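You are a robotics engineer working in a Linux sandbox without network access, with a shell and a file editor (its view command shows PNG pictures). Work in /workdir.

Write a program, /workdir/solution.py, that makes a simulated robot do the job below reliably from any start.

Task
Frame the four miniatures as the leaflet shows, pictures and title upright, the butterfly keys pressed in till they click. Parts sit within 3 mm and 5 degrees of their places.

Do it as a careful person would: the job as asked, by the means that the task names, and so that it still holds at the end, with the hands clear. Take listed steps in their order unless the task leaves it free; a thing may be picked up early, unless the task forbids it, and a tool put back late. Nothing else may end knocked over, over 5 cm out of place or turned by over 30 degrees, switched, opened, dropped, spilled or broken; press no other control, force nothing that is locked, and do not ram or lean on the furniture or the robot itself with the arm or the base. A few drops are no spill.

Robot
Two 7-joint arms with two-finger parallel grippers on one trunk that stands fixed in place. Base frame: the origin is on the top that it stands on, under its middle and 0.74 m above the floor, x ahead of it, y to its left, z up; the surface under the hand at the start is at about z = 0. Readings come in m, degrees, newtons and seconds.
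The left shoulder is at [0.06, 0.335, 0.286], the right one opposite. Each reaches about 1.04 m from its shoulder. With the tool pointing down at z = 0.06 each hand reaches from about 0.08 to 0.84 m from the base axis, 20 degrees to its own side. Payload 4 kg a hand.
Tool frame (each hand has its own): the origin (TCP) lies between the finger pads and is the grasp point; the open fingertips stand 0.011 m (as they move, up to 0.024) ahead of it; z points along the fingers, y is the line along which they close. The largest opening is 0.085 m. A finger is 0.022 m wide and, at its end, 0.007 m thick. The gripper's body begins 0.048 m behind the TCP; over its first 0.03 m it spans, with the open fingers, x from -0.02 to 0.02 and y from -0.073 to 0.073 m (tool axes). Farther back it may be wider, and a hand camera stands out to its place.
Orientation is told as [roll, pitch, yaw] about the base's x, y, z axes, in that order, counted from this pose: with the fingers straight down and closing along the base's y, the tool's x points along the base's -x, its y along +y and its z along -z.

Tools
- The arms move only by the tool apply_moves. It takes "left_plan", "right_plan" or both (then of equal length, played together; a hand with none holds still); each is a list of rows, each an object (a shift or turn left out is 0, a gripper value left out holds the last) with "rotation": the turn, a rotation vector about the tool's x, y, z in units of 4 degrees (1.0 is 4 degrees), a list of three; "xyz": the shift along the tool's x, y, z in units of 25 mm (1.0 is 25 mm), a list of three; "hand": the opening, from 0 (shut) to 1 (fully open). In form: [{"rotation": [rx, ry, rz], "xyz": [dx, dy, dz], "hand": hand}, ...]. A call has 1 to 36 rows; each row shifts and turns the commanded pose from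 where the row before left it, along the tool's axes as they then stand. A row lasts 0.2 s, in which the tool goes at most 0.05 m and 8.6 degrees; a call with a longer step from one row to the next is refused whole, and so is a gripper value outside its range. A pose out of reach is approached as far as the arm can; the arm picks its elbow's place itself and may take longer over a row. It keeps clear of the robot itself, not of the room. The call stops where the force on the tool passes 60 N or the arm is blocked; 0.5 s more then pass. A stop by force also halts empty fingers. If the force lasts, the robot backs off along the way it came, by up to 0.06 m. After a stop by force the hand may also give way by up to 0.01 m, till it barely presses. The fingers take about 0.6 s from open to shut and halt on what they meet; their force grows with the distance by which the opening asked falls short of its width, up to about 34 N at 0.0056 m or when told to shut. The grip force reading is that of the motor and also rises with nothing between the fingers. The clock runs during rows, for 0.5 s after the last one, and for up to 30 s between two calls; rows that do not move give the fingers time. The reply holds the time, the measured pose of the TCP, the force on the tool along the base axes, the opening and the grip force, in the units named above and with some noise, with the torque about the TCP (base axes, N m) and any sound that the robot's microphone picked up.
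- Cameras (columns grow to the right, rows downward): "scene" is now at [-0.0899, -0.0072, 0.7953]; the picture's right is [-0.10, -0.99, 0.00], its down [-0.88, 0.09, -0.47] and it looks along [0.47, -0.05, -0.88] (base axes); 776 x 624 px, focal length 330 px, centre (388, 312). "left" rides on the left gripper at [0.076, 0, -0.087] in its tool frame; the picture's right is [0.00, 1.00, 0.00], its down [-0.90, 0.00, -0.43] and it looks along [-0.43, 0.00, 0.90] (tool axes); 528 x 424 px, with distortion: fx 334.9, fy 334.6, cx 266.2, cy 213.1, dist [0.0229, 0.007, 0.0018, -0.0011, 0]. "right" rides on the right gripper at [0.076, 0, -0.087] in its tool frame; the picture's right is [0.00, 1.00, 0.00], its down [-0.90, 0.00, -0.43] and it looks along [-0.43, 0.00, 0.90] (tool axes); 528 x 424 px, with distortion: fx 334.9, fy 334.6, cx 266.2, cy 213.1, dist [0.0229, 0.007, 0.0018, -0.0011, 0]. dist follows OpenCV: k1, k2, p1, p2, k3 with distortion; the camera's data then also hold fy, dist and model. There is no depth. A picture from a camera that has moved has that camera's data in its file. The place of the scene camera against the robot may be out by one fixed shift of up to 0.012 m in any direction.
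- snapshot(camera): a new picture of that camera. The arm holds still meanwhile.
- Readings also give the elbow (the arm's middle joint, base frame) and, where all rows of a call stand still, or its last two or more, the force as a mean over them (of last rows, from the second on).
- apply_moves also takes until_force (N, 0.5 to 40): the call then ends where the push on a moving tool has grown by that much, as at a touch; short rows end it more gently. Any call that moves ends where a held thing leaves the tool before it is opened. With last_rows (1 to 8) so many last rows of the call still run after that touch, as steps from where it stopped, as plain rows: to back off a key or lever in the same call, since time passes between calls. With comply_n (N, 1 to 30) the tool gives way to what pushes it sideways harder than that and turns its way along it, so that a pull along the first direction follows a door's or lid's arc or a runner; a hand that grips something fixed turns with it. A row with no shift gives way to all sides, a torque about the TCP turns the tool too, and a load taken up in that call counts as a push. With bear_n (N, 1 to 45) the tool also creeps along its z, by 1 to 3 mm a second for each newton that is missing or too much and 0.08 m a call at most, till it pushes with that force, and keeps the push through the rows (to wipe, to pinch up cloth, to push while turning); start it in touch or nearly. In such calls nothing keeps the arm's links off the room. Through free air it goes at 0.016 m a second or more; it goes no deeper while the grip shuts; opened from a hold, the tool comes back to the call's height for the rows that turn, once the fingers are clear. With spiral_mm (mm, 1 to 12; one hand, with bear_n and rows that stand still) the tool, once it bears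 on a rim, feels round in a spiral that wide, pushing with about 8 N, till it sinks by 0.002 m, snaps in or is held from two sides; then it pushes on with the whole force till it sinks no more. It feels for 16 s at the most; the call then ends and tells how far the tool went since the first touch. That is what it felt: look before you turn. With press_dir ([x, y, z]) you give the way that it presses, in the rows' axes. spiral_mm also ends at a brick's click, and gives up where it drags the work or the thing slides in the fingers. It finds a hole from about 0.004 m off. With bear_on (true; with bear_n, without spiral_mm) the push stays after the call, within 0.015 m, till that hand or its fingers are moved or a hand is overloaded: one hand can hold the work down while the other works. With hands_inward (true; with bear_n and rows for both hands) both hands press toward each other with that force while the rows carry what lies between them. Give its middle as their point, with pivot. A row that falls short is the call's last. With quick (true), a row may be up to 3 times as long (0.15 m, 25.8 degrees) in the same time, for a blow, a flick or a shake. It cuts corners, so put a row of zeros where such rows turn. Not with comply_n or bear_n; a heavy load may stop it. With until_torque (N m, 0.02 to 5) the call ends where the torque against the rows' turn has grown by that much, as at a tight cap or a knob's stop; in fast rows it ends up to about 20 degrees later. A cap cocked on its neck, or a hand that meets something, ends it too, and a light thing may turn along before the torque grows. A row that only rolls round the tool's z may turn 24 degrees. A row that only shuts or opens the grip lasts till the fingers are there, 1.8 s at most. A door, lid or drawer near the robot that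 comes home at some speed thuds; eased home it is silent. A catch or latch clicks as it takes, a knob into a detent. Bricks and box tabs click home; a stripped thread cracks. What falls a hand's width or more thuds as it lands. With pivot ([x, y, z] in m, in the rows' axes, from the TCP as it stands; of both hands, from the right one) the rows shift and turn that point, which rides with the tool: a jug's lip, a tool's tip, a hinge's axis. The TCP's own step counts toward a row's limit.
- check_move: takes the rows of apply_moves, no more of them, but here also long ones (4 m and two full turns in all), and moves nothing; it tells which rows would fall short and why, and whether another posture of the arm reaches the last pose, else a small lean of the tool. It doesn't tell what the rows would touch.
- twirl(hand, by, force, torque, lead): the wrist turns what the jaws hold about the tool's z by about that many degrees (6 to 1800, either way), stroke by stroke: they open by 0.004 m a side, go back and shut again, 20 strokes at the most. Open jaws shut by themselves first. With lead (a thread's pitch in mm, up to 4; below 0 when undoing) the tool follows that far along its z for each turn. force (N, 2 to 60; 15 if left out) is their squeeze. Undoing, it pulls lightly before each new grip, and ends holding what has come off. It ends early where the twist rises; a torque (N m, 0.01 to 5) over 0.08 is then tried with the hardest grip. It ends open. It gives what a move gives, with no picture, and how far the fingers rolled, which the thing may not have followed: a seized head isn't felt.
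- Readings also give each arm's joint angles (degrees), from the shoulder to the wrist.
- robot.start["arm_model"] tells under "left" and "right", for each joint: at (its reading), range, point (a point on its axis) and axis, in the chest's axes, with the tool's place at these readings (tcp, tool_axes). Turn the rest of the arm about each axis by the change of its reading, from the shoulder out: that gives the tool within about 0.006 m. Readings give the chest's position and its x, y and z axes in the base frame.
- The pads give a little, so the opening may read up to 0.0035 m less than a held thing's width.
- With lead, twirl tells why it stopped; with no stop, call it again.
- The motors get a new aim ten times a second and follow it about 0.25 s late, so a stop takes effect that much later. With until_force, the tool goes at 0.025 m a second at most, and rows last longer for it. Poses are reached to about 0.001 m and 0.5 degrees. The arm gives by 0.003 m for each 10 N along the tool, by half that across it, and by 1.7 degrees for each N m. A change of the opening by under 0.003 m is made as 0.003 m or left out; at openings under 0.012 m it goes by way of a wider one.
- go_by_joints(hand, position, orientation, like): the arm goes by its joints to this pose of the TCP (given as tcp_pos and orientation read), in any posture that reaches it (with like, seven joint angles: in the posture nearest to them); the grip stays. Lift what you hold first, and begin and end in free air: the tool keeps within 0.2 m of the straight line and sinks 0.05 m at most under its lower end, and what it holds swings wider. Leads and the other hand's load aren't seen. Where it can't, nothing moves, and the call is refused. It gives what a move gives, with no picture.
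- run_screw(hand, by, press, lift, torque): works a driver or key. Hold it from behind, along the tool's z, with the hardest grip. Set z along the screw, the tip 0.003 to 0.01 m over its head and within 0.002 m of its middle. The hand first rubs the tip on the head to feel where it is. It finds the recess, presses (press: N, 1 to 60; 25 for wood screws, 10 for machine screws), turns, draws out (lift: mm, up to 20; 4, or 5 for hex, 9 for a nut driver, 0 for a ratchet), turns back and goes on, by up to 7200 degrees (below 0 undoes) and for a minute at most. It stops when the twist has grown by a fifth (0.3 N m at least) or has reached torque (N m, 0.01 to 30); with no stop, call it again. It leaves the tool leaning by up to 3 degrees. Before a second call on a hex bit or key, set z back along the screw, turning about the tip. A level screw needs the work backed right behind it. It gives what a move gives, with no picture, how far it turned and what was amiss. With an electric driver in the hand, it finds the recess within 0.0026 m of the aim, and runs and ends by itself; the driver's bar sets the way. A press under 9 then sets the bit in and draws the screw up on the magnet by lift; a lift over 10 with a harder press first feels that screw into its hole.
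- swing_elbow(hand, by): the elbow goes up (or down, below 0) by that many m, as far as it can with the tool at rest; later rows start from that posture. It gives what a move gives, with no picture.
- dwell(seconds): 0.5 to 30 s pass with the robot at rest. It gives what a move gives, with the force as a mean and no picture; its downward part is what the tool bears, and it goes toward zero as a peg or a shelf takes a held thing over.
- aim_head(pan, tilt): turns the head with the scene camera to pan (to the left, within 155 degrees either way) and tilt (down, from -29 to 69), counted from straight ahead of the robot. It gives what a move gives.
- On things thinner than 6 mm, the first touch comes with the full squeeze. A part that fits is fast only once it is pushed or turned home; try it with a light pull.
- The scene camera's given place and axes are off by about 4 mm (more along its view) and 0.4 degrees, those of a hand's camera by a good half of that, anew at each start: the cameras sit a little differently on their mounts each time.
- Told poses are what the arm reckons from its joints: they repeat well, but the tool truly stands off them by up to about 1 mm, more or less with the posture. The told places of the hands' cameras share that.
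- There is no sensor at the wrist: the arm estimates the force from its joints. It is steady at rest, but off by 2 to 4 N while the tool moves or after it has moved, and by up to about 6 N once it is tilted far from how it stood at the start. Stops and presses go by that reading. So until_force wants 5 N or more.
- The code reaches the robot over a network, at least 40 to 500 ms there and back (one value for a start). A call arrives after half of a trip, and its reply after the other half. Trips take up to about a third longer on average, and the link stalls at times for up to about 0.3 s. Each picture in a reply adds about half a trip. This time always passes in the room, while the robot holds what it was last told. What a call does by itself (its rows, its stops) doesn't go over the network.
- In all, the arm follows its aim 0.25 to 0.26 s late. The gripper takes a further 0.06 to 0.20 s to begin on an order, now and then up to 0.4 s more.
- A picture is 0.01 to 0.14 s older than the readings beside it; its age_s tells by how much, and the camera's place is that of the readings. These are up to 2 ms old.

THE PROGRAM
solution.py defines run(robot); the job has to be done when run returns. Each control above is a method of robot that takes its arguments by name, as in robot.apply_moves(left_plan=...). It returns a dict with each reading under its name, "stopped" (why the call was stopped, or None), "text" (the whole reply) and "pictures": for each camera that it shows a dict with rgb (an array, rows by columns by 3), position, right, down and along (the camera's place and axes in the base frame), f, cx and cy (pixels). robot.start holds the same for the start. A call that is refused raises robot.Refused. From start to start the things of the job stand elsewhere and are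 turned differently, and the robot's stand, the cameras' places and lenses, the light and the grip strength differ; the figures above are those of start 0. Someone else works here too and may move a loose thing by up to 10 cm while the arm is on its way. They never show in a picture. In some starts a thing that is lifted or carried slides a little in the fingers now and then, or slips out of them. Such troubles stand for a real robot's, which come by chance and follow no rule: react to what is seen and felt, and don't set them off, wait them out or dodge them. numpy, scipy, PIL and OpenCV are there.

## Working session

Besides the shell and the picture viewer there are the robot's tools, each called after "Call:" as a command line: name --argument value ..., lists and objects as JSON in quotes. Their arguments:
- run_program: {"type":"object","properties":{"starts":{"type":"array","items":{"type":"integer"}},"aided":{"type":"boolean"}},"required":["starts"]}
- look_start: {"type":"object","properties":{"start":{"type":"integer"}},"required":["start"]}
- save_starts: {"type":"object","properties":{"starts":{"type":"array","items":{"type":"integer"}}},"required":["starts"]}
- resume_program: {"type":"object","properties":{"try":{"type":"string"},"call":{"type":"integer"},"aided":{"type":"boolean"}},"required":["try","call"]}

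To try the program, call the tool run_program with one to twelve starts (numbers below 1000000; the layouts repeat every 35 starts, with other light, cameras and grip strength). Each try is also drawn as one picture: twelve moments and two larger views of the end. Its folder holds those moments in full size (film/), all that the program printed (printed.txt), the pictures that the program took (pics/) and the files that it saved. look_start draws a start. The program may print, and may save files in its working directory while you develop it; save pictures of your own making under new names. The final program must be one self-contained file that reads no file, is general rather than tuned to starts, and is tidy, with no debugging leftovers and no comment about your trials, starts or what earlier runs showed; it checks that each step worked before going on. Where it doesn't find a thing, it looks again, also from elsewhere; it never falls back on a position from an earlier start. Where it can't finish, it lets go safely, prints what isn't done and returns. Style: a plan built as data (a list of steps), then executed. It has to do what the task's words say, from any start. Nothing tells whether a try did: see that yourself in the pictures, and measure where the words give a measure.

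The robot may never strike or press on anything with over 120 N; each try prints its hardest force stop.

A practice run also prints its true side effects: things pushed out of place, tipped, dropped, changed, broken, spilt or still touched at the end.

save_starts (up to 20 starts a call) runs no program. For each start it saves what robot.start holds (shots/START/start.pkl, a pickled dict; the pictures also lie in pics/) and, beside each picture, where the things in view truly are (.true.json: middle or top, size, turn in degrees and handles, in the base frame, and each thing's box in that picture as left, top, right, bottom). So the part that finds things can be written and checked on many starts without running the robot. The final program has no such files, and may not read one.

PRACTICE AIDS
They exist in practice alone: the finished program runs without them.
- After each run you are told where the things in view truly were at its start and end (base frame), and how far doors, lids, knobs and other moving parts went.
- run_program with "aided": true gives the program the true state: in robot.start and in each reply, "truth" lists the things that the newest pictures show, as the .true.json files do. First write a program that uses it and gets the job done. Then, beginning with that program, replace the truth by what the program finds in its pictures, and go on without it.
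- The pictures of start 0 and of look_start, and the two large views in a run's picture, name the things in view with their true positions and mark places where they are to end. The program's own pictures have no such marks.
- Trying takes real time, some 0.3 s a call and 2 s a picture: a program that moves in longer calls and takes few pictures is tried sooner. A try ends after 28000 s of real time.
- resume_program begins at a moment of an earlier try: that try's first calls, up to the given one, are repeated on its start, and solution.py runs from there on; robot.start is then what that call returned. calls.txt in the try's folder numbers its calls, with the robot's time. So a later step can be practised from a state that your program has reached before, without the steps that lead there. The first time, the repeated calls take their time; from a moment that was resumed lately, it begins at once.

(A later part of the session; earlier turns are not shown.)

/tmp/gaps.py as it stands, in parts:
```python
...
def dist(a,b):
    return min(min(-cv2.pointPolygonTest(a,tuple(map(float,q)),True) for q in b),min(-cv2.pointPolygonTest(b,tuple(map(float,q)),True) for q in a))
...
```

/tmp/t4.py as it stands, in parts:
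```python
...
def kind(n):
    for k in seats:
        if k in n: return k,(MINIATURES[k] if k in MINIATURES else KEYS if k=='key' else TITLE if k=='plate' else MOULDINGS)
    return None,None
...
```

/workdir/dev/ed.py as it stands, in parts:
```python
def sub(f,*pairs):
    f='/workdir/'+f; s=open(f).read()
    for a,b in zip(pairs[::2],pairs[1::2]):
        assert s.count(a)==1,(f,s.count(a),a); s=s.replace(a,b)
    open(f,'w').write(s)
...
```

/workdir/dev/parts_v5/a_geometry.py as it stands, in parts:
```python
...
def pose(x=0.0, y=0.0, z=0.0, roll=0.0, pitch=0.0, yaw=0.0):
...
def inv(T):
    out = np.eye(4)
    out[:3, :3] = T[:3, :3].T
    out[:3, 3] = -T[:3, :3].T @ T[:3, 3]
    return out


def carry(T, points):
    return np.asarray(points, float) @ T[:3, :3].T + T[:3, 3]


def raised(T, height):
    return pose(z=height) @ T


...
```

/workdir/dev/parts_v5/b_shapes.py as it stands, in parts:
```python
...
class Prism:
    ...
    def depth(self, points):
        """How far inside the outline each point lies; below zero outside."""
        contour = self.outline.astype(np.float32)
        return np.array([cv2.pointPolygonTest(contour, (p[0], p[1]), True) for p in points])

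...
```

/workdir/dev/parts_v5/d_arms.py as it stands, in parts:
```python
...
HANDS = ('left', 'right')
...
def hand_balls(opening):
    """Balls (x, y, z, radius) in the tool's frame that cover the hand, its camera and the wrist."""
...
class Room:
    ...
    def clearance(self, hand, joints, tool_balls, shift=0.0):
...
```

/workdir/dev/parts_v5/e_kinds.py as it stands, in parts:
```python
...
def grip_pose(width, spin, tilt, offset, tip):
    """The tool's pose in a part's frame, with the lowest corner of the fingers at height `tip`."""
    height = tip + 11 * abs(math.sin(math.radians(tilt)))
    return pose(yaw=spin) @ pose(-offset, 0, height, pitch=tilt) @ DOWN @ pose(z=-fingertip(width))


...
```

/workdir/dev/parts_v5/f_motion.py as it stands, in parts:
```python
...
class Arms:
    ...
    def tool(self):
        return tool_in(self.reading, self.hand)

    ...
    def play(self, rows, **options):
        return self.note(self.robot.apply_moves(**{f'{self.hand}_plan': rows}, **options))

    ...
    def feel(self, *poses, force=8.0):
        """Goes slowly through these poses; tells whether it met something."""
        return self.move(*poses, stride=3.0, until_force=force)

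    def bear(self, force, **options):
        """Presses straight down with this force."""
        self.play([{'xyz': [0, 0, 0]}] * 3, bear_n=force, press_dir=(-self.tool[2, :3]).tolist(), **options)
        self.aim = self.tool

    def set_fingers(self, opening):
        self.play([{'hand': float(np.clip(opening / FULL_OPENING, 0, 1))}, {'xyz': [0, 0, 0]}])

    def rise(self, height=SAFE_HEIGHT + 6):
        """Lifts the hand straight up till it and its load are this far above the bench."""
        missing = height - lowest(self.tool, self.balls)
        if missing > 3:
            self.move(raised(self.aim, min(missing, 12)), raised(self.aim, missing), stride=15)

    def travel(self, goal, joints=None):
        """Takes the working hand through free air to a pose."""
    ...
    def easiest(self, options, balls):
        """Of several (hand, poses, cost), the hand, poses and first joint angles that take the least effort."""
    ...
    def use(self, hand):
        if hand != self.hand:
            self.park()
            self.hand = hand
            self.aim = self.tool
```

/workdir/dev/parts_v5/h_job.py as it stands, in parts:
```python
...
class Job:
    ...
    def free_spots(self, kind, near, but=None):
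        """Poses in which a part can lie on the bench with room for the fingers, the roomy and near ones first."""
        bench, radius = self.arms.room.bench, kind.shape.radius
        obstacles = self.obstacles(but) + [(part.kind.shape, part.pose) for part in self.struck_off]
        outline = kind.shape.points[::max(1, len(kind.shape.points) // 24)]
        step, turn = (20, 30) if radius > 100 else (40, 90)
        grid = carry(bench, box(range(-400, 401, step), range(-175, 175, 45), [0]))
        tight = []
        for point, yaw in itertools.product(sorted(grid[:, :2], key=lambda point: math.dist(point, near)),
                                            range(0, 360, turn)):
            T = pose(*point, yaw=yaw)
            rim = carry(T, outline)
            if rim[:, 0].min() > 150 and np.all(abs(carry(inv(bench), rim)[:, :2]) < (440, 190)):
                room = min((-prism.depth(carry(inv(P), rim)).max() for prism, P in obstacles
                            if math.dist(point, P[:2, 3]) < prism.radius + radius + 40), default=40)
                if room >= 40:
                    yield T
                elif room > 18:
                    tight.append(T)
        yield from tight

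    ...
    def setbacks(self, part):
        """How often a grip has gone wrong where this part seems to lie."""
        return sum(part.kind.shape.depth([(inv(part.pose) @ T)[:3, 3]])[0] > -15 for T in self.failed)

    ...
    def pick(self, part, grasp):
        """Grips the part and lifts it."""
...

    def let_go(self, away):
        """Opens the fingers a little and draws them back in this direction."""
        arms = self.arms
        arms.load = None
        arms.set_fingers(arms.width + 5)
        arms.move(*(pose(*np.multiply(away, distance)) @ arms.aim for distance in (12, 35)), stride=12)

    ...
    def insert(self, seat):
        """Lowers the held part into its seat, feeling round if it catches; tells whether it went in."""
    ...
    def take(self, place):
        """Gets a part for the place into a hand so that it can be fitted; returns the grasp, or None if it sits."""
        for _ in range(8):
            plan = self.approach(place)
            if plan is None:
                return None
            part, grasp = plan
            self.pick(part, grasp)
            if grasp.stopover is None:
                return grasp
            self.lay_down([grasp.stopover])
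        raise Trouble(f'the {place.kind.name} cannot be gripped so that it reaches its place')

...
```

```bash
cd /workdir && cat parts/e_kinds.py; cat parts/f_motion.py
```

```text
# ---------------------------------------------------------------- parts and how to hold them

@dataclass(frozen=True, eq=False)
class Kind:
    name: str
    shape: Prism
    colour: str
    spins: dict             # turns of the hand about the part in which it can be gripped, with their costs
    tips: tuple             # heights of the fingertips above the part's underside, best first
    offsets: tuple          # places along the part at which it can be gripped, best first
    max_tilt: float
    period: int             # the turn after which its outline repeats
    look: tuple             # shift and turn of the tool, in its own axes, from the grip to the look
    hover: tuple            # from the seat to where it is measured: backward, sideways, inward, up
    entry: float            # height above the seat at which it first meets the frame
    stop: float = 0.0       # height above the seat at which it is let go
    turns: tuple = (0,)     # turns in which it may sit
    small: bool = False     # it could not be got out of the gap between the pictures and the mouldings
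    tumbled: bool = False   # it has to be rolled over before it can be fitted
    roll: float = 70.0      # set down rolled this far, it tips onto another face
    min_tilt: float = -30   # of the hand that sets it down


MINIATURES = {colour: Kind(f'{colour} miniature', MINIATURE, colour, spins={0: 0, 90: 0, 180: 0, 270: 0},
                           tips=(5, 7.5), offsets=(0, 9, -9), max_tilt=20, period=90,
                           look=(0, 0, -95), hover=(0, 0, 0, 55), entry=3)
              for colour in ('green', 'yellow', 'red', 'blue')}
MOULDINGS = Kind('moulding', MOULDING, 'dark wood', spins={0: 0, 180: 0},
                 tips=(8, 13), offsets=(10, 25, 45, -15), max_tilt=40, period=360,
                 look=(15, 0, -130), hover=(15, 0, 50, 48), entry=10)
KEYS = Kind('butterfly key', KEY, 'pale wood', spins={90: 0, 270: 0, 0: 14, 180: 14},
            tips=(6, 7.5), offsets=(0,), max_tilt=20, period=180,
            look=(0, 0, -80), hover=(15, 36, 0, 30), entry=9.5, stop=4, turns=(0, 180), small=True)
TITLE = Kind('title plate', PLATE, 'brass', spins={0: 0, 180: 0, 90: 18, 270: 18},
             tips=(2.5,), offsets=(0, 14, -14), max_tilt=20, period=180,
             look=(0, 0, -80), hover=(15, 0, -48, 28), entry=9, small=True)
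TUMBLED_KEYS = [replace(KEYS, shape=shape, tips=(2.5, 7.5, 10.5), max_tilt=40, turns=(0,), tumbled=True)
                for shape in (KEY_UPSIDE_DOWN, KEY_ON_SIDE, KEY_ON_END)]
TUMBLED_TITLES = [replace(TITLE, shape=shape, spins={90: 0, 270: 0}, tips=tips, max_tilt=40, tumbled=True)
                  for shape, tips in ((PLATE, (1.5,)), (PLATE_ON_SIDE, (2.5, 7)))]
TUMBLED_MOULDINGS = [replace(MOULDINGS, shape=shape, tips=(17,), offsets=(0,), max_tilt=20, period=180,
                             look=(0, 95, -135, 35), tumbled=True, roll=48)
                     for shape in (MOULDING_ON_SHORT_SIDE, MOULDING_ON_LONG_SIDE)]
TUMBLED_MINIATURES = [replace(kind, colour='canvas', offsets=(0,), max_tilt=40, tumbled=True, **way)
                      for kind in MINIATURES.values()
                      for way in ({'tips': (2.5,), 'roll': 87, 'min_tilt': -47},
                                  {'tips': (16,), 'roll': 50, 'shape': MINIATURE_ON_EDGE, 'period': 180})]
KINDS = [*MINIATURES.values(), MOULDINGS, KEYS, TITLE,
         *TUMBLED_MINIATURES, *TUMBLED_MOULDINGS, *TUMBLED_KEYS, *TUMBLED_TITLES]
# How each kind is sought from high above: the steps in place and turn, and the least score.
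SURVEY = ([(MOULDINGS, 3, 4, 0.68)] + [(kind, 3, 10, 0.62) for kind in MINIATURES.values()]
          + [(TITLE, 2, 8, 0.7), (KEYS, 2, 30, 0.9)])
TILT_COST = {0: 0, 10: 2, 20: 4, -10: 5, 30: 6, -20: 9, 40: 10}


@dataclass(eq=False)
class Part:
    """What is believed about a loose part."""
    kind: Kind
    pose: np.ndarray
    pinned: bool = None     # None until a moulding has been seen from near
    lost: bool = False      # it may lie somewhere near this pose, in any way
    sure: bool = False      # the face on which it lies has been seen from very near

    @property
    def askew(self):
        return self.pose[2, 3] > 1 or lean_of(self.pose) > 1


@dataclass
class Grasp:
    tool: np.ndarray        # the tool's pose in the part's frame
    width: float            # of the part between the fingers
    opening: float          # of the fingers as they come down
    cost: float
    lean: float = 0.0       # of the hand about the part's length; the shutting fingers tip the part as far
    hand: str = None
    turn: int = 0           # of the part in its seat
    joints: np.ndarray = None       # at the look before the grip
    stopover: np.ndarray = None     # where the part is laid down, if it cannot go straight to its seat

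    def on(self, part, height=0.0):
        """The tool's pose this high over the grip on a part."""
        lift = (self.opening / 2 + 7) * abs(math.sin(math.radians(self.lean)))
        return part.pose @ pose(z=lift, roll=self.lean) @ pose(z=height) @ self.tool


def rolled(kind, T):
    """A part that lies at T, rolled about its length so that it stands on an edge."""
    middle = pose(z=kind.shape.height / 2)
    R = T @ middle @ pose(roll=kind.roll) @ inv(middle)
    return raised(R, -carry(R, kind.shape.corners)[:, 2].min())


def grip_pose(width, spin, tilt, offset, tip):
    """The tool's pose in a part's frame, with the lowest corner of the fingers at height `tip`."""
    height = tip + 11 * abs(math.sin(math.radians(tilt)))
    return pose(yaw=spin) @ pose(-offset, 0, height, pitch=tilt) @ DOWN @ pose(z=-fingertip(width))


def hand_overlap(T, width, opening, obstacles):
    """How deep the hand at pose T reaches into the bench or the (prism, pose) obstacles."""
    tip, outer = fingertip(width), opening / 2
    points = carry(T, np.vstack([box((-11, 0, 11), (-outer - 7, -width / 2 - 1, width / 2 + 1, outer + 7), [tip]),
                                 box((-8, 8), (-outer - 13, outer + 13), [tip - 4]),
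                                 box((-11, 11), (-outer - 7, outer + 7), (tip - 12, tip - 24)),
                                 box((-15, 15), (-outer - 22, outer + 22), [tip - 36]),
                                 box((-20, 20), (-50, 0, 50), [-48]), box([95], (-20, 20), [-80])]))
    worst = max(0.0, 1 - points[:, 2].min())
    for prism, place in obstacles:
        if math.dist(place[:2, 3], T[:2, 3]) < prism.radius + 130:
            local = carry(inv(place), points)
            local = local[local[:, 2] < prism.height + 1]
            worst = np.minimum(prism.depth(local) + 1.5, prism.height + 1 - local[:, 2]).max(initial=worst)
    return worst


def load_balls(kind, tool):
    """Balls in the tool's frame round a held part."""
    radius = kind.shape.height / 2
    ends = max(0, kind.shape.half[0] - radius)
    return moved_balls(inv(tool), balls_between((-ends, 0, radius), (ends, 0, radius), radius))


def seating_poses(kind, seat, tool):
    """The tool's poses where the camera sees both the held part and its seat, at the seat, and at the look after."""
    backward, sideways, inward, up = kind.hover
    T = seat @ tool
    ahead = T[:3, 0] * (1, 1, 0) / np.linalg.norm(T[:2, 0])
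    hover = pose(*(-backward * ahead + sideways * T[:3, 1] + inward * seat[:3, 1] + (0, 0, up))) @ T
    return [hover, T, raised(T, SAFE_HEIGHT) if kind.tumbled else T @ pose(*kind.look)]


def grips(part, obstacles, failed, anyhow):
    """The ways to grip a part, cheapest first; with `anyhow` also those that only serve to move it on the bench."""
    kind, options = part.kind, []
    offsets = kind.offsets + ((5, -5) if kind.small else (-45,)) * anyhow
    leans = (0, 18, -18) if anyhow and kind is MOULDINGS else (0,)
    for spin, tilt, lean, (rank, offset) in itertools.product(kind.spins, TILT_COST, leans, enumerate(offsets)):
        length, width = 2 * np.roll(kind.shape.half, spin // 90)
        tips = kind.tips if abs(tilt) <= kind.max_tilt and not lean else (2.5,) * anyhow
        if tips and abs(offset) < length / 2:
            variants = []
            for (place, tip), (narrow, gap) in itertools.product(enumerate(tips), enumerate((13, 7))):
                cost = kind.spins[spin] + TILT_COST[tilt] + abs(lean) + 2 * rank + 1.5 * place + narrow
                tool, opening = grip_pose(width, spin, tilt, offset, tip), min(width + gap, FULL_OPENING)
                grasp = Grasp(tool, width, opening, cost, lean)
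                overlap = hand_overlap(grasp.on(part), width, opening, obstacles)
                repeats = sum(np.less(apart(grasp.on(part), T), (6, 8)).all() for T in failed)
                variants.append(replace(grasp, cost=cost + 8 * repeats + (12 + 3 * overlap) * (overlap > 0)))
            options.append(min(variants, key=lambda grasp: grasp.cost))
    return sorted(options, key=lambda grasp: grasp.cost)


def choose_grasp(room, part, options, joints_now, busy, seat):
    """The cheapest of these grips with which one hand can take the part and put it at `seat`, or None."""
    kind, best = part.kind, None
    for grasp, hand in itertools.product(options, HANDS):
        cost = grasp.cost + 2 * (hand != busy)
        x_rise, y_rise, z_rise, _ = (seat @ grasp.tool)[2]
        tilt = math.degrees(math.atan2(x_rise, -z_rise))
        level = abs(y_rise) < 0.09 or kind in TUMBLED_MOULDINGS
        if best and cost >= best.cost or not (level and kind.min_tilt - 1 < tilt < 51):
            continue
        grip, balls = grasp.on(part), hand_balls(grasp.opening)
        pick, at_pick = room.posture(hand, [grip @ pose(*kind.look), grip, raised(grip, SAFE_HEIGHT)], balls)
        for turn in kind.turns if at_pick is not None else ():
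            goal = seat @ pose(yaw=turn)
            place, at_place = room.posture(hand, seating_poses(kind, goal, grasp.tool), balls)
            if at_place is not None:
                travel = abs(at_pick - joints_now[hand]).max() + abs(at_place - at_pick).max()
                total = cost + pick + place + travel / 100
                if not best or total < best.cost:
                    best = replace(grasp, cost=total, hand=hand, turn=turn, joints=at_pick)
    return best


# ---------------------------------------------------------------- moving

class Trouble(Exception):
    """A step went wrong; it may be tried again.  `worth` is how many of its tries that has used up."""

    def __init__(self, text, worth=1):
        super().__init__(text)
        self.worth = worth


def tool_in(reading, hand):
    return pose(*(1000 * np.array(reading[f'{hand}_tcp_pos'])), *reading[f'{hand}_orientation']) @ DOWN


class Arms:
    """The robot's controls in mm and poses.  One hand works while the other is parked."""

    def __init__(self, robot):
        self.robot, self.reading = robot, robot.start
        self.camera = {hand: inv(tool_in(robot.start, hand)) @ told_pose(robot.start['pictures'][hand])
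                       for hand in HANDS}
        self.room = None
        self.hand = None    # the one at work
        self.aim = None     # its commanded pose, from which rows count
        self.trail = []     # the stops (pose, joints) on its way since it was parked
        self.load = None    # (kind, the tool's pose in the part's frame) of what it holds
        self.width = None   # of what it holds
        self.fallen = []    # where the part that last slipped out of the fingers may be
        self.heard = ''

    @property
    def tool(self):
        return tool_in(self.reading, self.hand)

    @property
    def opening(self):
        return 1000 * self.reading[f'{self.hand}_grip_width']

    @property
    def joints(self):
        return {hand: np.array(self.reading[f'{hand}_joint angles']) for hand in HANDS}

    @property
    def balls(self):
        return np.vstack([hand_balls(self.opening)] + ([load_balls(*self.load)] if self.load else []))

    def look(self):
        view = View(self.robot.snapshot(camera=self.hand)['pictures'][self.hand], self.tool @ self.camera[self.hand])
        for corners in finger_solids(self.opening):
            view.hide(carry(self.tool, corners))
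        view.hide(carry(self.room.leaflet, LEAFLET))
        return view

    def note(self, reply):
        """Takes in a reply; tells whether the call was stopped."""
        before, self.reading = self.tool, reply
        if reply['stopped']:
            self.aim = self.tool
        self.heard += str(reply.get('heard', ''))
        if self.load and (self.opening < self.width - 4 or 'left the tool' in str(reply['stopped'])):
            kind, self.load, self.aim = self.load[0], None, self.tool
            way = math.dist(before[:2, 3], self.tool[:2, 3]) + 1
            self.fallen = [Part(kind, between(self.tool, before, min(back / way, 1)), lost=True)
                           for back in np.arange(50, way + 100, 120)]
            raise Trouble(f'the {kind.name} slipped out of the fingers')
        if 'leant on' in reply['text']:
            self.aim = self.tool
            raise Trouble('the arm touched something')
        return bool(reply['stopped'])

    def play(self, rows, **options):
        return self.note(self.robot.apply_moves(**{f'{self.hand}_plan': rows}, **options))

    def move(self, *poses, stride=30.0, opening=None, again=True, **options):
        """Goes straight through these poses; tells whether it was stopped on the way."""
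        rows, path = [], [self.aim]
        for goal in poses:
            distance, angle = apart(path[-1], goal)
            for left in range(max(1, math.ceil(distance / stride), math.ceil(angle / 6)), 0, -1):
                now, then = path[-1], between(path[-1], goal, 1 / left)
                rows.append({'xyz': ((inv(now) @ then)[:3, 3] / 25).tolist(),
                             'rotation': (turn_between(now, then) / 4).tolist()})
                path.append(then)
        if opening is not None:
            rows[0]['hand'] = min(1.0, opening / FULL_OPENING)
        for first in range(0, len(rows), 36):
            stopped = self.play(rows[first:first + 36], **options)
            fell_short = 'out of reach' in self.reading['text']
            if stopped:
                if 'as much as was asked' in self.reading['stopped'] and not fell_short:
                    self.aim = nearest_on(path[first:first + 37], self.tool[:3, 3])
                return True
            if fell_short:
                self.aim = self.tool
                if again:
                    return self.move(poses[-1], stride=stride / 2, again=False, **options)
                if apart(self.tool, poses[-1])[0] > 2:
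                    raise Trouble('the arm cannot get there')
                return False
        self.aim = path[-1]
        return False

    def feel(self, *poses, force=8.0):
        """Goes slowly through these poses; tells whether it met something."""
        return self.move(*poses, stride=3.0, until_force=force)

    def bear(self, force, **options):
        """Presses straight down with this force."""
        self.play([{'xyz': [0, 0, 0]}] * 3, bear_n=force, press_dir=(-self.tool[2, :3]).tolist(), **options)
        self.aim = self.tool

    def set_fingers(self, opening):
        self.play([{'hand': float(np.clip(opening / FULL_OPENING, 0, 1))}, {'xyz': [0, 0, 0]}])

    def rise(self, height=SAFE_HEIGHT + 6):
        """Lifts the hand straight up till it and its load are this far above the bench."""
        missing = height - lowest(self.tool, self.balls)
        if missing > 3:
            self.move(raised(self.aim, min(missing, 12)), raised(self.aim, missing), stride=15)

    def travel(self, goal, joints=None):
        """Takes the working hand through free air to a pose."""
        if joints is None:
            joints = self.room.posture(self.hand, [goal], self.balls)[1]
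        if joints is None:
            raise Trouble('a pose is out of reach')
        self.rise()
        ways = [(0, True)] * bool(self.load and self.load[0].small) + [(lift, False) for lift in (0, 30, 120, 240)]
        for lift, skirt in ways:
            start, trail = (self.tool, self.joints[self.hand]), [self.room.parked[self.hand], *self.trail[-8:]]
            stops = self.room.route(self.hand, start, (goal, joints), self.balls, lift, trail if lift else (), skirt)
            try:
                for T, like in stops or ():
                    orientation = Rotation.from_matrix((T @ DOWN)[:3, :3]).as_euler('xyz', degrees=True)
                    if self.note(self.robot.go_by_joints(hand=self.hand, position=(T[:3, 3] / 1000).tolist(),
                                                         orientation=orientation.tolist(), like=like.tolist())):
                        raise Trouble('the arm was stopped on its way')
                    self.aim = T
                    self.trail.append((T, like))
            except self.robot.Refused:
                continue
            if stops:
                return
        raise Trouble('there is no free way for the arm')

    def easiest(self, options, balls):
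        """Of several (hand, poses, cost), the hand, poses and first joint angles that take the least effort."""
        best = (math.inf, None)
        for hand, poses, cost in options:
            cost += 3 * (hand != self.hand)
            effort, joints = self.room.posture(hand, poses, balls) if cost < best[0] else (0, None)
            if joints is not None:
                cost += effort + abs(joints - self.joints[hand]).max() / 60
                best = min(best, (cost, (hand, poses, joints)), key=lambda choice: choice[0])
        if best[1] is None:
            raise Trouble('neither hand can get there')
        return best[1]

    def survey_from(self, point, height):
        """Two pictures of a point's surroundings, taken side by side by the hand that gets there best."""
        aims = [(tilt, pose(*point, yaw=yaw) @ pose(pitch=tilt) @ pose(z=height) @ DOWN)
                for tilt in (10, 25, -10, 40) for yaw in range(0, 360, 45)]
        hand, (first, second), joints = self.easiest([(hand, [T @ pose(y=-25), T @ pose(y=25)], abs(tilt - 10) / 8)
                                                      for tilt, T in aims for hand in HANDS], hand_balls(FULL_OPENING))
        self.use(hand)
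        self.open_wide()
        self.travel(first, joints)
        views = [self.look()]
        self.move(second)
        return views + [self.look()]

    def open_wide(self):
        if self.opening < FULL_OPENING - 5:
            self.rise()
            self.set_fingers(FULL_OPENING)

    def park(self):
        if self.hand:
            self.travel(*self.room.parked[self.hand])
        self.hand, self.trail = None, []

    def use(self, hand):
        if hand != self.hand:
            self.park()
            self.hand = hand
            self.aim = self.tool
```

```bash
cd /workdir && sed -n 95,135p runs/036_start98590/calls.txt | cut -c1-100 | tr '\n' ';'; python3 - <<'E'
from PIL import Image, ImageDraw
import glob,os
fs=sorted(glob.glob('runs/036_start98590/pics/*.png'))
fs=[f for f in fs if 107<=int(os.path.basename(f)[:3])<=167]
W=Image.new('RGB',(528*4*3//4,424*3//4*((len(fs)+3)//4)))
for i,f in enumerate(fs):
    im=Image.open(f).convert('RGB').resize((396,318)); ImageDraw.Draw(im).text((3,3),os.path.basename(f),fill='red'); W.paste(im,(i%4*396,i//4*318))
W.save('/tmp/m.png')
E
```

```text
95 268.1 s apply_moves;96 269.7 s apply_moves;97 271.2 s apply_moves;98 271.6 s snapshot;99 277.7 s go_by_joints;100 278.1 s snapshot;101 282.1 s go_by_joints;102 282.5 s snapshot;103 288.9 s go_by_joints;104 292.9 s go_by_joints;105 299.1 s go_by_joints;106 299.5 s snapshot;107 303.4 s apply_moves;108 303.7 s snapshot;109 307.5 s apply_moves;110 309.2 s apply_moves;111 311.1 s apply_moves;112 319.0 s go_by_joints;113 325.2 s go_by_joints;114 325.6 s snapshot;115 328.4 s apply_moves;116 332.2 s apply_moves;117 334.2 s apply_moves;118 335.7 s apply_moves;119 337.4 s apply_moves;120 337.8 s snapshot;121 344.9 s go_by_joints;122 345.2 s snapshot;123 348.8 s apply_moves;124 349.3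 s snapshot;125 353.0 s apply_moves;126 355.2 s apply_moves;127 357.1 s apply_moves;128 359.3 s go_by_joints;129 361.2 s apply_moves;130 363.0 s go_by_joints;131 363.5 s snapshot;132 365.0 s apply_moves;133 365.4 s snapshot;134 380.2 s go_by_joints;135 380.6 s snapshot;
```

View /tmp/m.png

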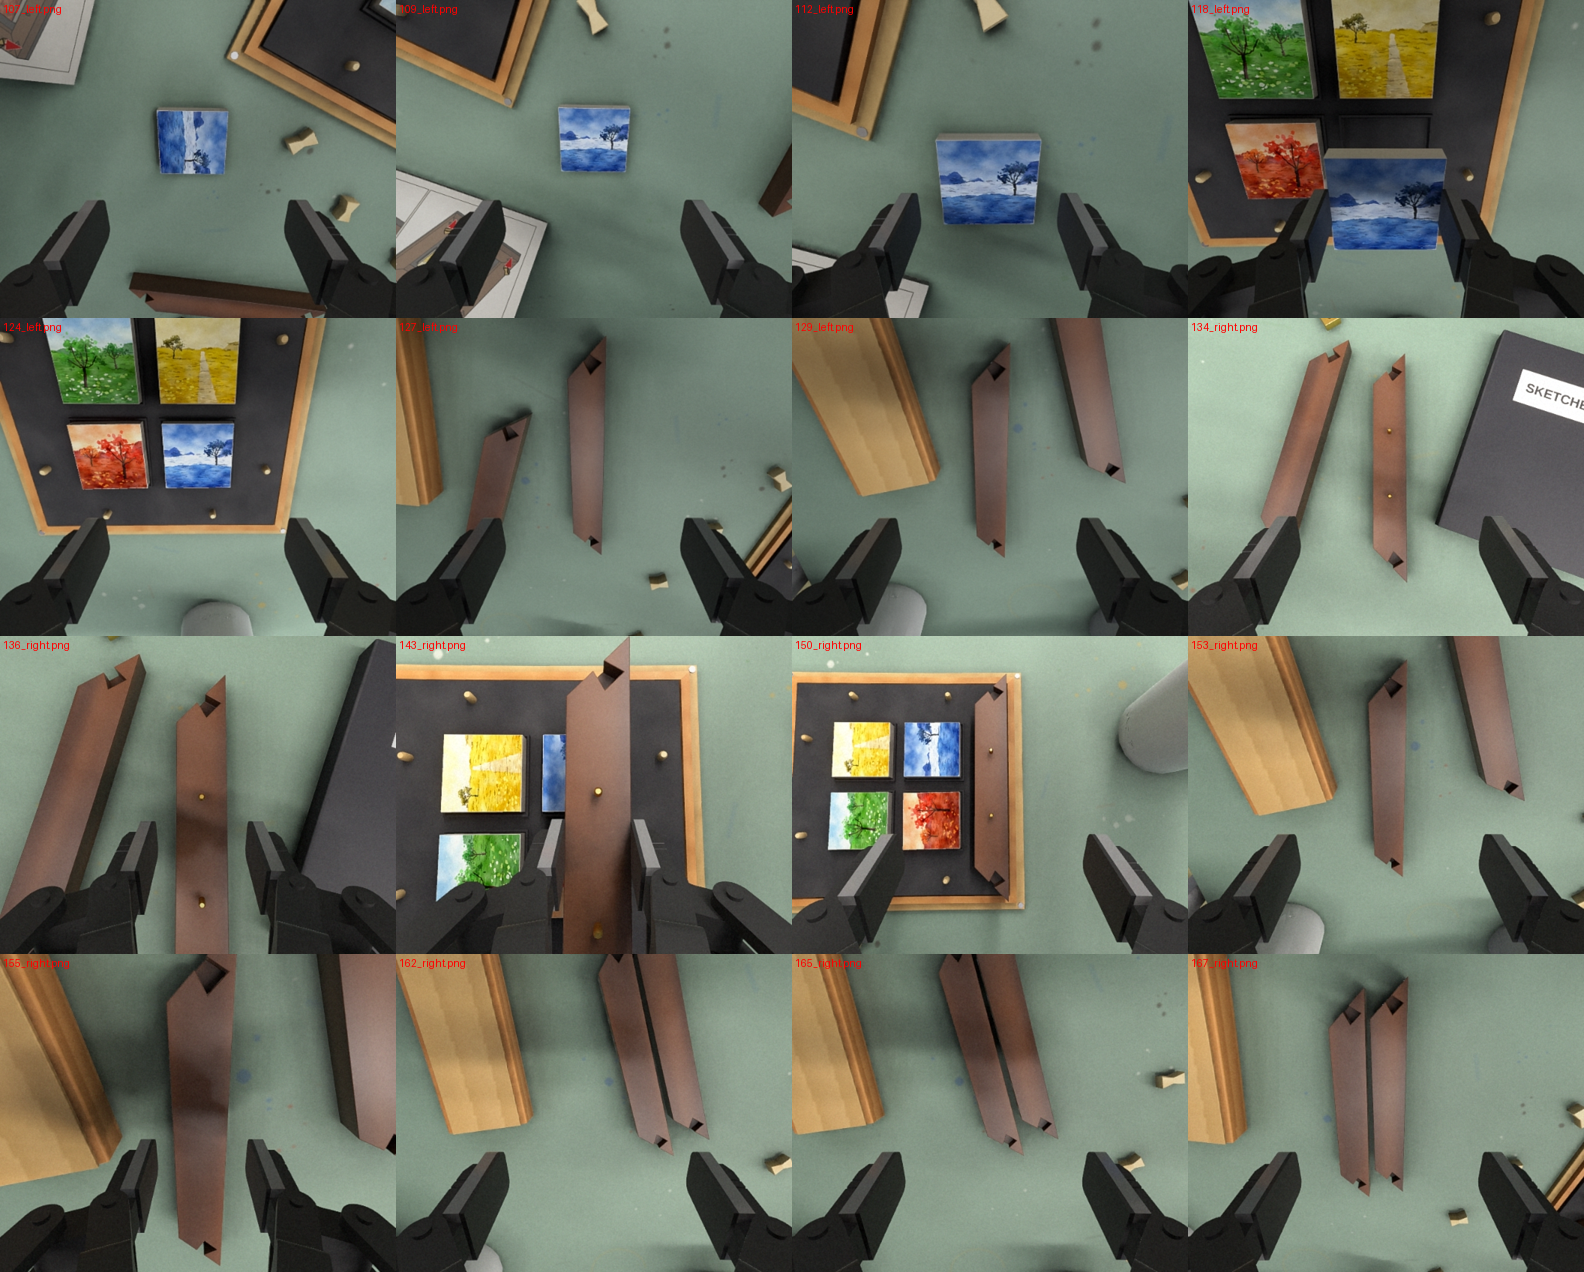

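```bash
cd /workdir && sed -n 283,296p parts/h_job.py; cat dev/build.py; ls dev; cat dev/ed.py; grep -n "class Prism" -A45 parts/b_shapes.py
```

```text
    def approach(self, place):
        """Brings a hand over a part for this place and looks at it; returns the part and the grasp.

        Returns None if the part turns out to sit in its place."""
        arms, searches, part, clear = self.arms, self.searches(place), None, []
        self.trace_lost(place)
        for _ in range(30):
            while place not in self.filled and not self.candidates(place):
                if not next(searches, False):
                    raise Trouble(f'no {place.kind.name} is to be found within reach', worth=4)
            if place in self.filled:
                return None
            part = part or self.select(place)
            grasp = self.plan_grasp(part, place) if self.setbacks(part) < 3 else None
import glob,sys
src=''.join(open(f).read() for f in sorted(glob.glob('/workdir/parts/*.py'))).rstrip()+'\n'
open('/workdir/dev/src.py','w').write(src)
if len(sys.argv)>1:
    if sys.argv[1]=='dev': src+='\n\n'+''.join(open('/workdir/dev/'+f).read() for f in ['hooks.py']+sys.argv[2:])
    open('/workdir/solution.py','w').write(src)
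print(src.count('\n'),'lines')
build.py
ed.py
final_v1.py
final_v2.py
final_v3.py
final_v4.py
fuzz.py
hooks.py
kin0.py
lib0.py
lib1.py
mont.py
ortho0.py
parts_v1
parts_v2
parts_v3
parts_v4
parts_v5
res007.py
show.sh
smoke.py
src.py
util.py
x_flip.py
x_lean.py
x_mould.py
x_roll.py
x_survey.py
def sub(f,*pairs):
    f='/workdir/'+f; s=open(f).read()
    for a,b in zip(pairs[::2],pairs[1::2]):
        assert s.count(a)==1,(f,s.count(a),a); s=s.replace(a,b)
    open(f,'w').write(s)
def cut(f,a,b,new):
    f='/workdir/'+f; s=open(f).read(); assert s.count(a)==1,(f,a,s.count(a)); i=s.index(a); j=s.index(b,i+1) if b else len(s)
    open(f,'w').write(s[:i]+new+s[j:])
3:class Prism:
4-    """An upright solid with a counter-clockwise outline, seen by its edges.
5-
6-    Its foot may be smaller than its top by `chamfer`.  `profile` gives an uneven top as (distances
7-    from the middle, heights)."""
8-
9-    def __init__(self, outline, height, spacing, foot_weight=0.3, chamfer=0.0, profile=None, most=200):
10-        self.outline, self.height, self.foot_weight = np.array(outline, float), height, foot_weight
11-        self.half = abs(self.outline).max(axis=0)
12-        self.radius = np.linalg.norm(self.outline, axis=1).max()
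13-        points, along = [], []
14-        for a, b in zip(self.outline, np.roll(self.outline, -1, axis=0)):
15-            length = np.linalg.norm(b - a)
16-            for s in np.linspace(1.3, length - 1.3, min(most, max(2, round(length / spacing)))):
17-                x, y = a + (b - a) * s / length
18-                points.append([x, y, np.interp(abs(x), *profile) if profile else height])
19-                along.append([*((b - a) / length), 0.0])
20-        self.points, self.along = np.array(points), np.array(along)
21-        self.outward = np.cross(self.along, (0, 0, 1))
22-        self.feet = self.points * (1, 1, 0) - chamfer * self.outward
23-        hull = cv2.convexHull(self.outline.astype(np.float32))
24-        self.exposed = np.array([cv2.pointPolygonTest(hull, (p[0], p[1]), True) < 3.2 for p in points])
25-        self.corners = np.array([(x, y, z) for x, y in hull[:, 0] for z in (0, height)])
26-        grid = box(*(np.arange(-half, half, max(1.5, self.radius / 25)) for half in self.half), [height])
27-        self.face = grid[self.depth(grid) > 1.2]
28-
29-    def depth(self, points):
30-        """How far inside the outline each point lies; below zero outside."""
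31-        contour = self.outline.astype(np.float32)
32-        return np.array([cv2.pointPolygonTest(contour, (p[0], p[1]), True) for p in points])
33-
34-    def edges(self, eye):
35-        """Points, directions and weights of the edges that show from `eye`."""
36-        sight = eye - self.points
37-        side_px = 335 * self.height * (sight * self.outward).sum(axis=1) / (sight ** 2).sum(axis=1)
38-        foot = (side_px > 3) & self.exposed & (self.foot_weight > 0)
39-        weight = np.where((side_px > 0.5) & (side_px <= 3), 0.3, 1.0)
40-        return (np.vstack([self.points, self.feet[foot]]), np.vstack([self.along, self.along[foot]]),
41-                np.concatenate([weight, np.full(foot.sum(), self.foot_weight)]))
42-
43-
44-class Round:
45-    """A peg or pin, given as rings of (radius, height) and seen by its silhouette."""
46-
47-    def __init__(self, *rings):
48-        self.rings = np.array(rings, float)
```

```bash
cd /workdir && cat dev/hooks.py 2>/dev/null | head -120; cat dev/x_flip.py | head -70
```

```text
# ======== development hooks (not part of the final program)
import pickle as _pickle, time as _time, traceback as _tb, builtins as _bi, sys as _sys
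_LOG=[]; _TXT=[]
def _vec(T): return np.round(np.r_[T[:3,3],Rotation.from_matrix(T[:3,:3]).as_euler('xyz',degrees=True)],2).tolist()
def _log(*a): _TXT.append(' '.join(str(x) for x in a))
def print(*a): _log('>>',*a); _bi.print(*a)
class _Rec:
    def __init__(s,robot): s._r=robot; s.start=robot.start; s.Refused=robot.Refused; s.n=0; s.keep('start',{},robot.start)
    def keep(s,name,kw,r):
        r=dict(r); r['pictures']={k:{a:b for a,b in p.items() if a!='rgb'} for k,p in (r.get('pictures') or {}).items()}; _LOG.append((s.n,name,kw,r))
    def __getattr__(s,name):
        def call(**kw):
            s.n+=1; t=_time.time()
            if s.n>750: raise RuntimeError('too many calls')
            try: r=getattr(s._r,name)(**kw)
            except s._r.Refused as e:
                _LOG.append((s.n,name,kw,str(e))); _log(s.n,name,'REFUSED',e); raise
            s.keep(name,kw,r)
            h=kw.get('hand') or ('left' if 'left_plan' in kw else 'right')
            if 'time_s' in r and name!='snapshot':
                extra={k:v for k,v in r.items() if not k.startswith(('left','right','chest','head','time','text','pictures','truth','stopped'))}
                opt={k:v for k,v in kw.items() if k in('until_force','bear_n','spiral_mm')}
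                _log(s.n,name[:5],h[0],opt or '','t',r['time_s'],np.round(np.array(r[h+'_tcp_pos'])*1000,1).tolist(),r[h+'_orientation'],'F',r[h+'_wrist_force'],'w',round(r[h+'_grip_width']*1000,1),r[h+'_finger_force'],np.round(r[h+'_joint angles']).astype(int).tolist(),(r['stopped'] or '').replace('the force on the tool changed by as much as was asked; the commanded pose now lies on the row\'s line, as far along as the tool got','touch'),extra or '')
            else: _log(s.n,name,kw.get('camera',''))
            return r
        return call
_refine=refine
_vinit=View.__init__
def _vi(s,*a,**k): _vinit(s,*a,**k); s.n=_LOG[-1][0]
View.__init__=_vi
_NAMES={id(v):k for k,v in list(globals().items()) if isinstance(v,(Prism,Round))}
_NAMES.update({id(IN_HAND[MOULDING]):'MOULDING',id(IN_HAND[KEY]):'KEY'})
def _spec(s):
    return _NAMES.get(id(s)) or ([(_spec(m),T) for m,T in s.members] if isinstance(s,Group) else ('round',s.rings))
_SEEN=[]
def _who():
    f=_sys._getframe(2)
    return f.f_code.co_qualname.split('.<locals>')[0].split('.')[-1]
def refine(views,shape,guess,*a,**k):
    view=views[-1]; s=_refine(views,shape,guess,*a,**k); _SEEN.append(dict(n=view.n,cam=view.pose,free=np.packbits(view.free),shape=_spec(shape),guess=guess,args=a,kw=k,pose=s.pose,support=s.support,seen=s.seen,who=_who(),ns=[v.n for v in views],cams=[v.pose for v in views]))
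    if _SEEN[-1]['who']!='held_pose': _log('     fit',_SEEN[-1]['who'],_NAMES.get(id(shape),'group'),_vec(s.pose),'d',_vec(inv(guess)@s.pose),'sup %.2f seen %.2f'%(s.support,s.seen))
    return s
_held=held_pose
def held_pose(view,kind,expected,tool):
    s=_held(view,kind,expected,tool); _log('     fit held',kind.name,_vec(s.pose),'d',_vec(inv(expected)@s.pose),'sup %.2f seen %.2f'%(s.support,s.seen)); return s
_run=run
def run(robot):
    t=_time.time(); rec=_Rec(robot)
    try: _run(rec)
    except Exception: _log(_tb.format_exc()); print('CRASH',repr(_sys.exc_info()[1]),[(f.lineno,f.name) for f in _tb.extract_tb(_sys.exc_info()[2])][-4:])
    finally:
        last=[r for _,_,_,r in _LOG if isinstance(r,dict) and 'time_s' in r][-1]
        _bi.print('calls',rec.n,'sim',last['time_s'],'real',round(_time.time()-t))
        open('log.txt','w').write('\n'.join(_TXT)+'\n'); _pickle.dump(_LOG,open('log.pkl','wb')); _pickle.dump(_SEEN,open('fits.pkl','wb'))
# dev: stands two miniatures on edge the wrong way round, and drops a key and the plate where they are measured
def _upset(job,place):
    arms=job.arms; kind=place.kind; down=[w for w in KINDS if w.name==kind.name][1]
    part,_=job.approach(place)
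    for _ in range(2):
        part.kind=down
        grasp=job.plan_grasp(part,place)
        if grasp is None: part.kind=kind; return
        arms.use(grasp.hand); arms.open_wide(); arms.travel(grasp.on(part)@pose(*kind.look),grasp.joints)
        job.check_before_grip=lambda part:None
        try: job.pick(part,grasp)
        finally: del job.check_before_grip
        job.lay_down([grasp.stopover]); part=job.loose[-1]
        if lean_of(grasp.stopover)>5: break
    part.lost=True; part.kind=kind
    print('upset',kind.name,np.round(_vec(grasp.stopover)).tolist())
for _p in (PICTURES[1],PICTURES[3]):
    _i=[s.title for s in PLAN].index('fit the '+_p.name)
    PLAN.insert(_i,Step('upset',_upset,(_p,)))
_ld=Job.lay_down
def _lay(job,spots):
    k=job.arms.load[0]; _ld(job,spots); _log('>> laid',k.name,_NAMES.get(id(k.shape)),k.tumbled,_vec(job.loose[-1].pose),job.loose[-1].lost)
Job.lay_down=_lay
del PLAN[[s.title for s in PLAN].index('fit the pinned moulding'):]
```

```bash
cd /workdir && python3 - <<'E'
import sys; sys.path.insert(0,'dev')
from ed import sub
sub('parts/f_motion.py',
'''    def bear(self, force, **options):
        """Presses straight down with this force."""
        self.play([{'xyz': [0, 0, 0]}] * 3, bear_n=force, press_dir=(-self.tool[2, :3]).tolist(), **options)
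''','''    def bear(self, force, shift=(0, 0, 0), **options):
        """Presses straight down with this force, and meanwhile shifts the hand so far."""
        row = {'xyz': (np.dot(shift, self.tool[:3, :3]) / 25 / 3).tolist()}
        self.play([row] * 3, bear_n=force, press_dir=(-self.tool[2, :3]).tolist(), **options)
''')
sub('parts/e_kinds.py',
'''    hand: str = None
    turn: int = 0 ''','''    cramped: bool = False   # something lies where a finger has to go
    hand: str = None
    turn: int = 0 ''',
'''                variants.append(replace(grasp, cost=cost + 8 * repeats + (12 + 3 * overlap) * (overlap > 0)))
''','''                cost += 8 * repeats + (12 + 3 * overlap) * (overlap > 0)
                variants.append(replace(grasp, cost=cost, cramped=overlap > 0))
''',
'''def load_balls(kind, tool):''','''def clearance(shape, T, obstacles):
    """The gap between a shape at pose T and the nearest of the (prism, pose) obstacles; 40 stands for plenty."""
    rim = carry(T, shape.points[::max(1, len(shape.points) // 24)])
    return min((-prism.depth(carry(inv(place), rim)).max() for prism, place in obstacles
                if math.dist(T[:2, 3], place[:2, 3]) < prism.radius + shape.radius + 40), default=40)


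def load_balls(kind, tool):''')
sub('parts/h_job.py',
'''        outline = kind.shape.points[::max(1, len(kind.shape.points) // 24)]
''','',
'''            rim = carry(T, outline)
''','''            rim = carry(T, kind.shape.corners)
''',
'''                room = min((-prism.depth(carry(inv(P), rim)).max() for prism, P in obstacles
                            if math.dist(point, P[:2, 3]) < prism.radius + radius + 40), default=40)
''','''                room = clearance(kind.shape, T, obstacles)
''',
'''        bench, radius = self.arms.room.bench, kind.shape.radius
''','''        bench = self.arms.room.bench
''',
"if radius > 100 else","if kind.shape.radius > 100 else",
'''    def let_go(self, away):''','''    def drag(self, part):
        """Draws a part that is hemmed in to where it has more room, with the shut fingers bearing on its top."""
        arms, shape, obstacles = self.arms, part.kind.shape, self.obstacles(part)
        shift = max((carry(pose(yaw=turn), (25, 0, 0)) for turn in range(0, 360, 15)),
                    key=lambda shift: clearance(shape, pose(*shift) @ part.pose, obstacles))
        tops = [part.pose @ grip_pose(0, spin, 0, 0, shape.height) for spin in range(0, 360, 90)]
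        self.failed.append(tops[0])
        options = [(hand, [raised(T, 22), T, pose(*shift) @ T], 0) for T in tops for hand in HANDS]
        hand, (above, T, _), joints = arms.easiest(options, hand_balls(0))
        arms.use(hand)
        arms.set_fingers(0)
        arms.travel(above, joints)
        arms.feel(raised(T, -15))
        part.pose = pose(*shift) @ part.pose
        arms.bear(10, shift)
        arms.rise()

    def let_go(self, away):''',
'''            part, grasp = plan
            self.pick(part, grasp)
''','''            part, grasp = plan
            if grasp.cramped and self.setbacks(part) and not part.askew:
                self.drag(part)
                continue
            self.pick(part, grasp)
''')
E
grep -n "Grasp(" parts/*.py; grep -n "def carry" -A6 parts/a_geometry.py; grep -n "^MOULDING\b\|^MOULDING =" -A3 parts/b_shapes.py; sed -n '/^class Grasp/,/def on/p' parts/e_kinds.py
```

```text
parts/e_kinds.py:155:                grasp = Grasp(tool, width, opening, cost, lean)
41:def carry(T, points):
42-    return np.asarray(points, float) @ T[:3, :3].T + T[:3, 3]
43-
44-
45-def raised(T, height):
46-    return pose(z=height) @ T
47-
83:MOULDING = Prism(mirrored([(111.4, -16), (98.7, -3.3), (93.0, -13.1), (83.5, -3.8), (93.4, 2.0), (79.4, 16)]), 22, 3.0)
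84-MOULDING_ON_SHORT_SIDE = Prism(rectangle(222.8, 22), 32, 3.0)
85-MOULDING_ON_LONG_SIDE = Prism(rectangle(222.8, 22), 32, 3.0, profile=((79.4, 111.4), (32, 0)))
86-MOULDING_TOP = Prism(MOULDING.outline, 22, 1.5, foot_weight=0)
class Grasp:
    tool: np.ndarray        # the tool's pose in the part's frame
    width: float            # of the part between the fingers
    opening: float          # of the fingers as they come down
    cost: float
    lean: float = 0.0       # of the hand about the part's length; the shutting fingers tip the part as far
    cramped: bool = False   # something lies where a finger has to go
    hand: str = None
    turn: int = 0           # of the part in its seat
    joints: np.ndarray = None       # at the look before the grip
    stopover: np.ndarray = None     # where the part is laid down, if it cannot go straight to its seat

    def on(self, part, height=0.0):
```

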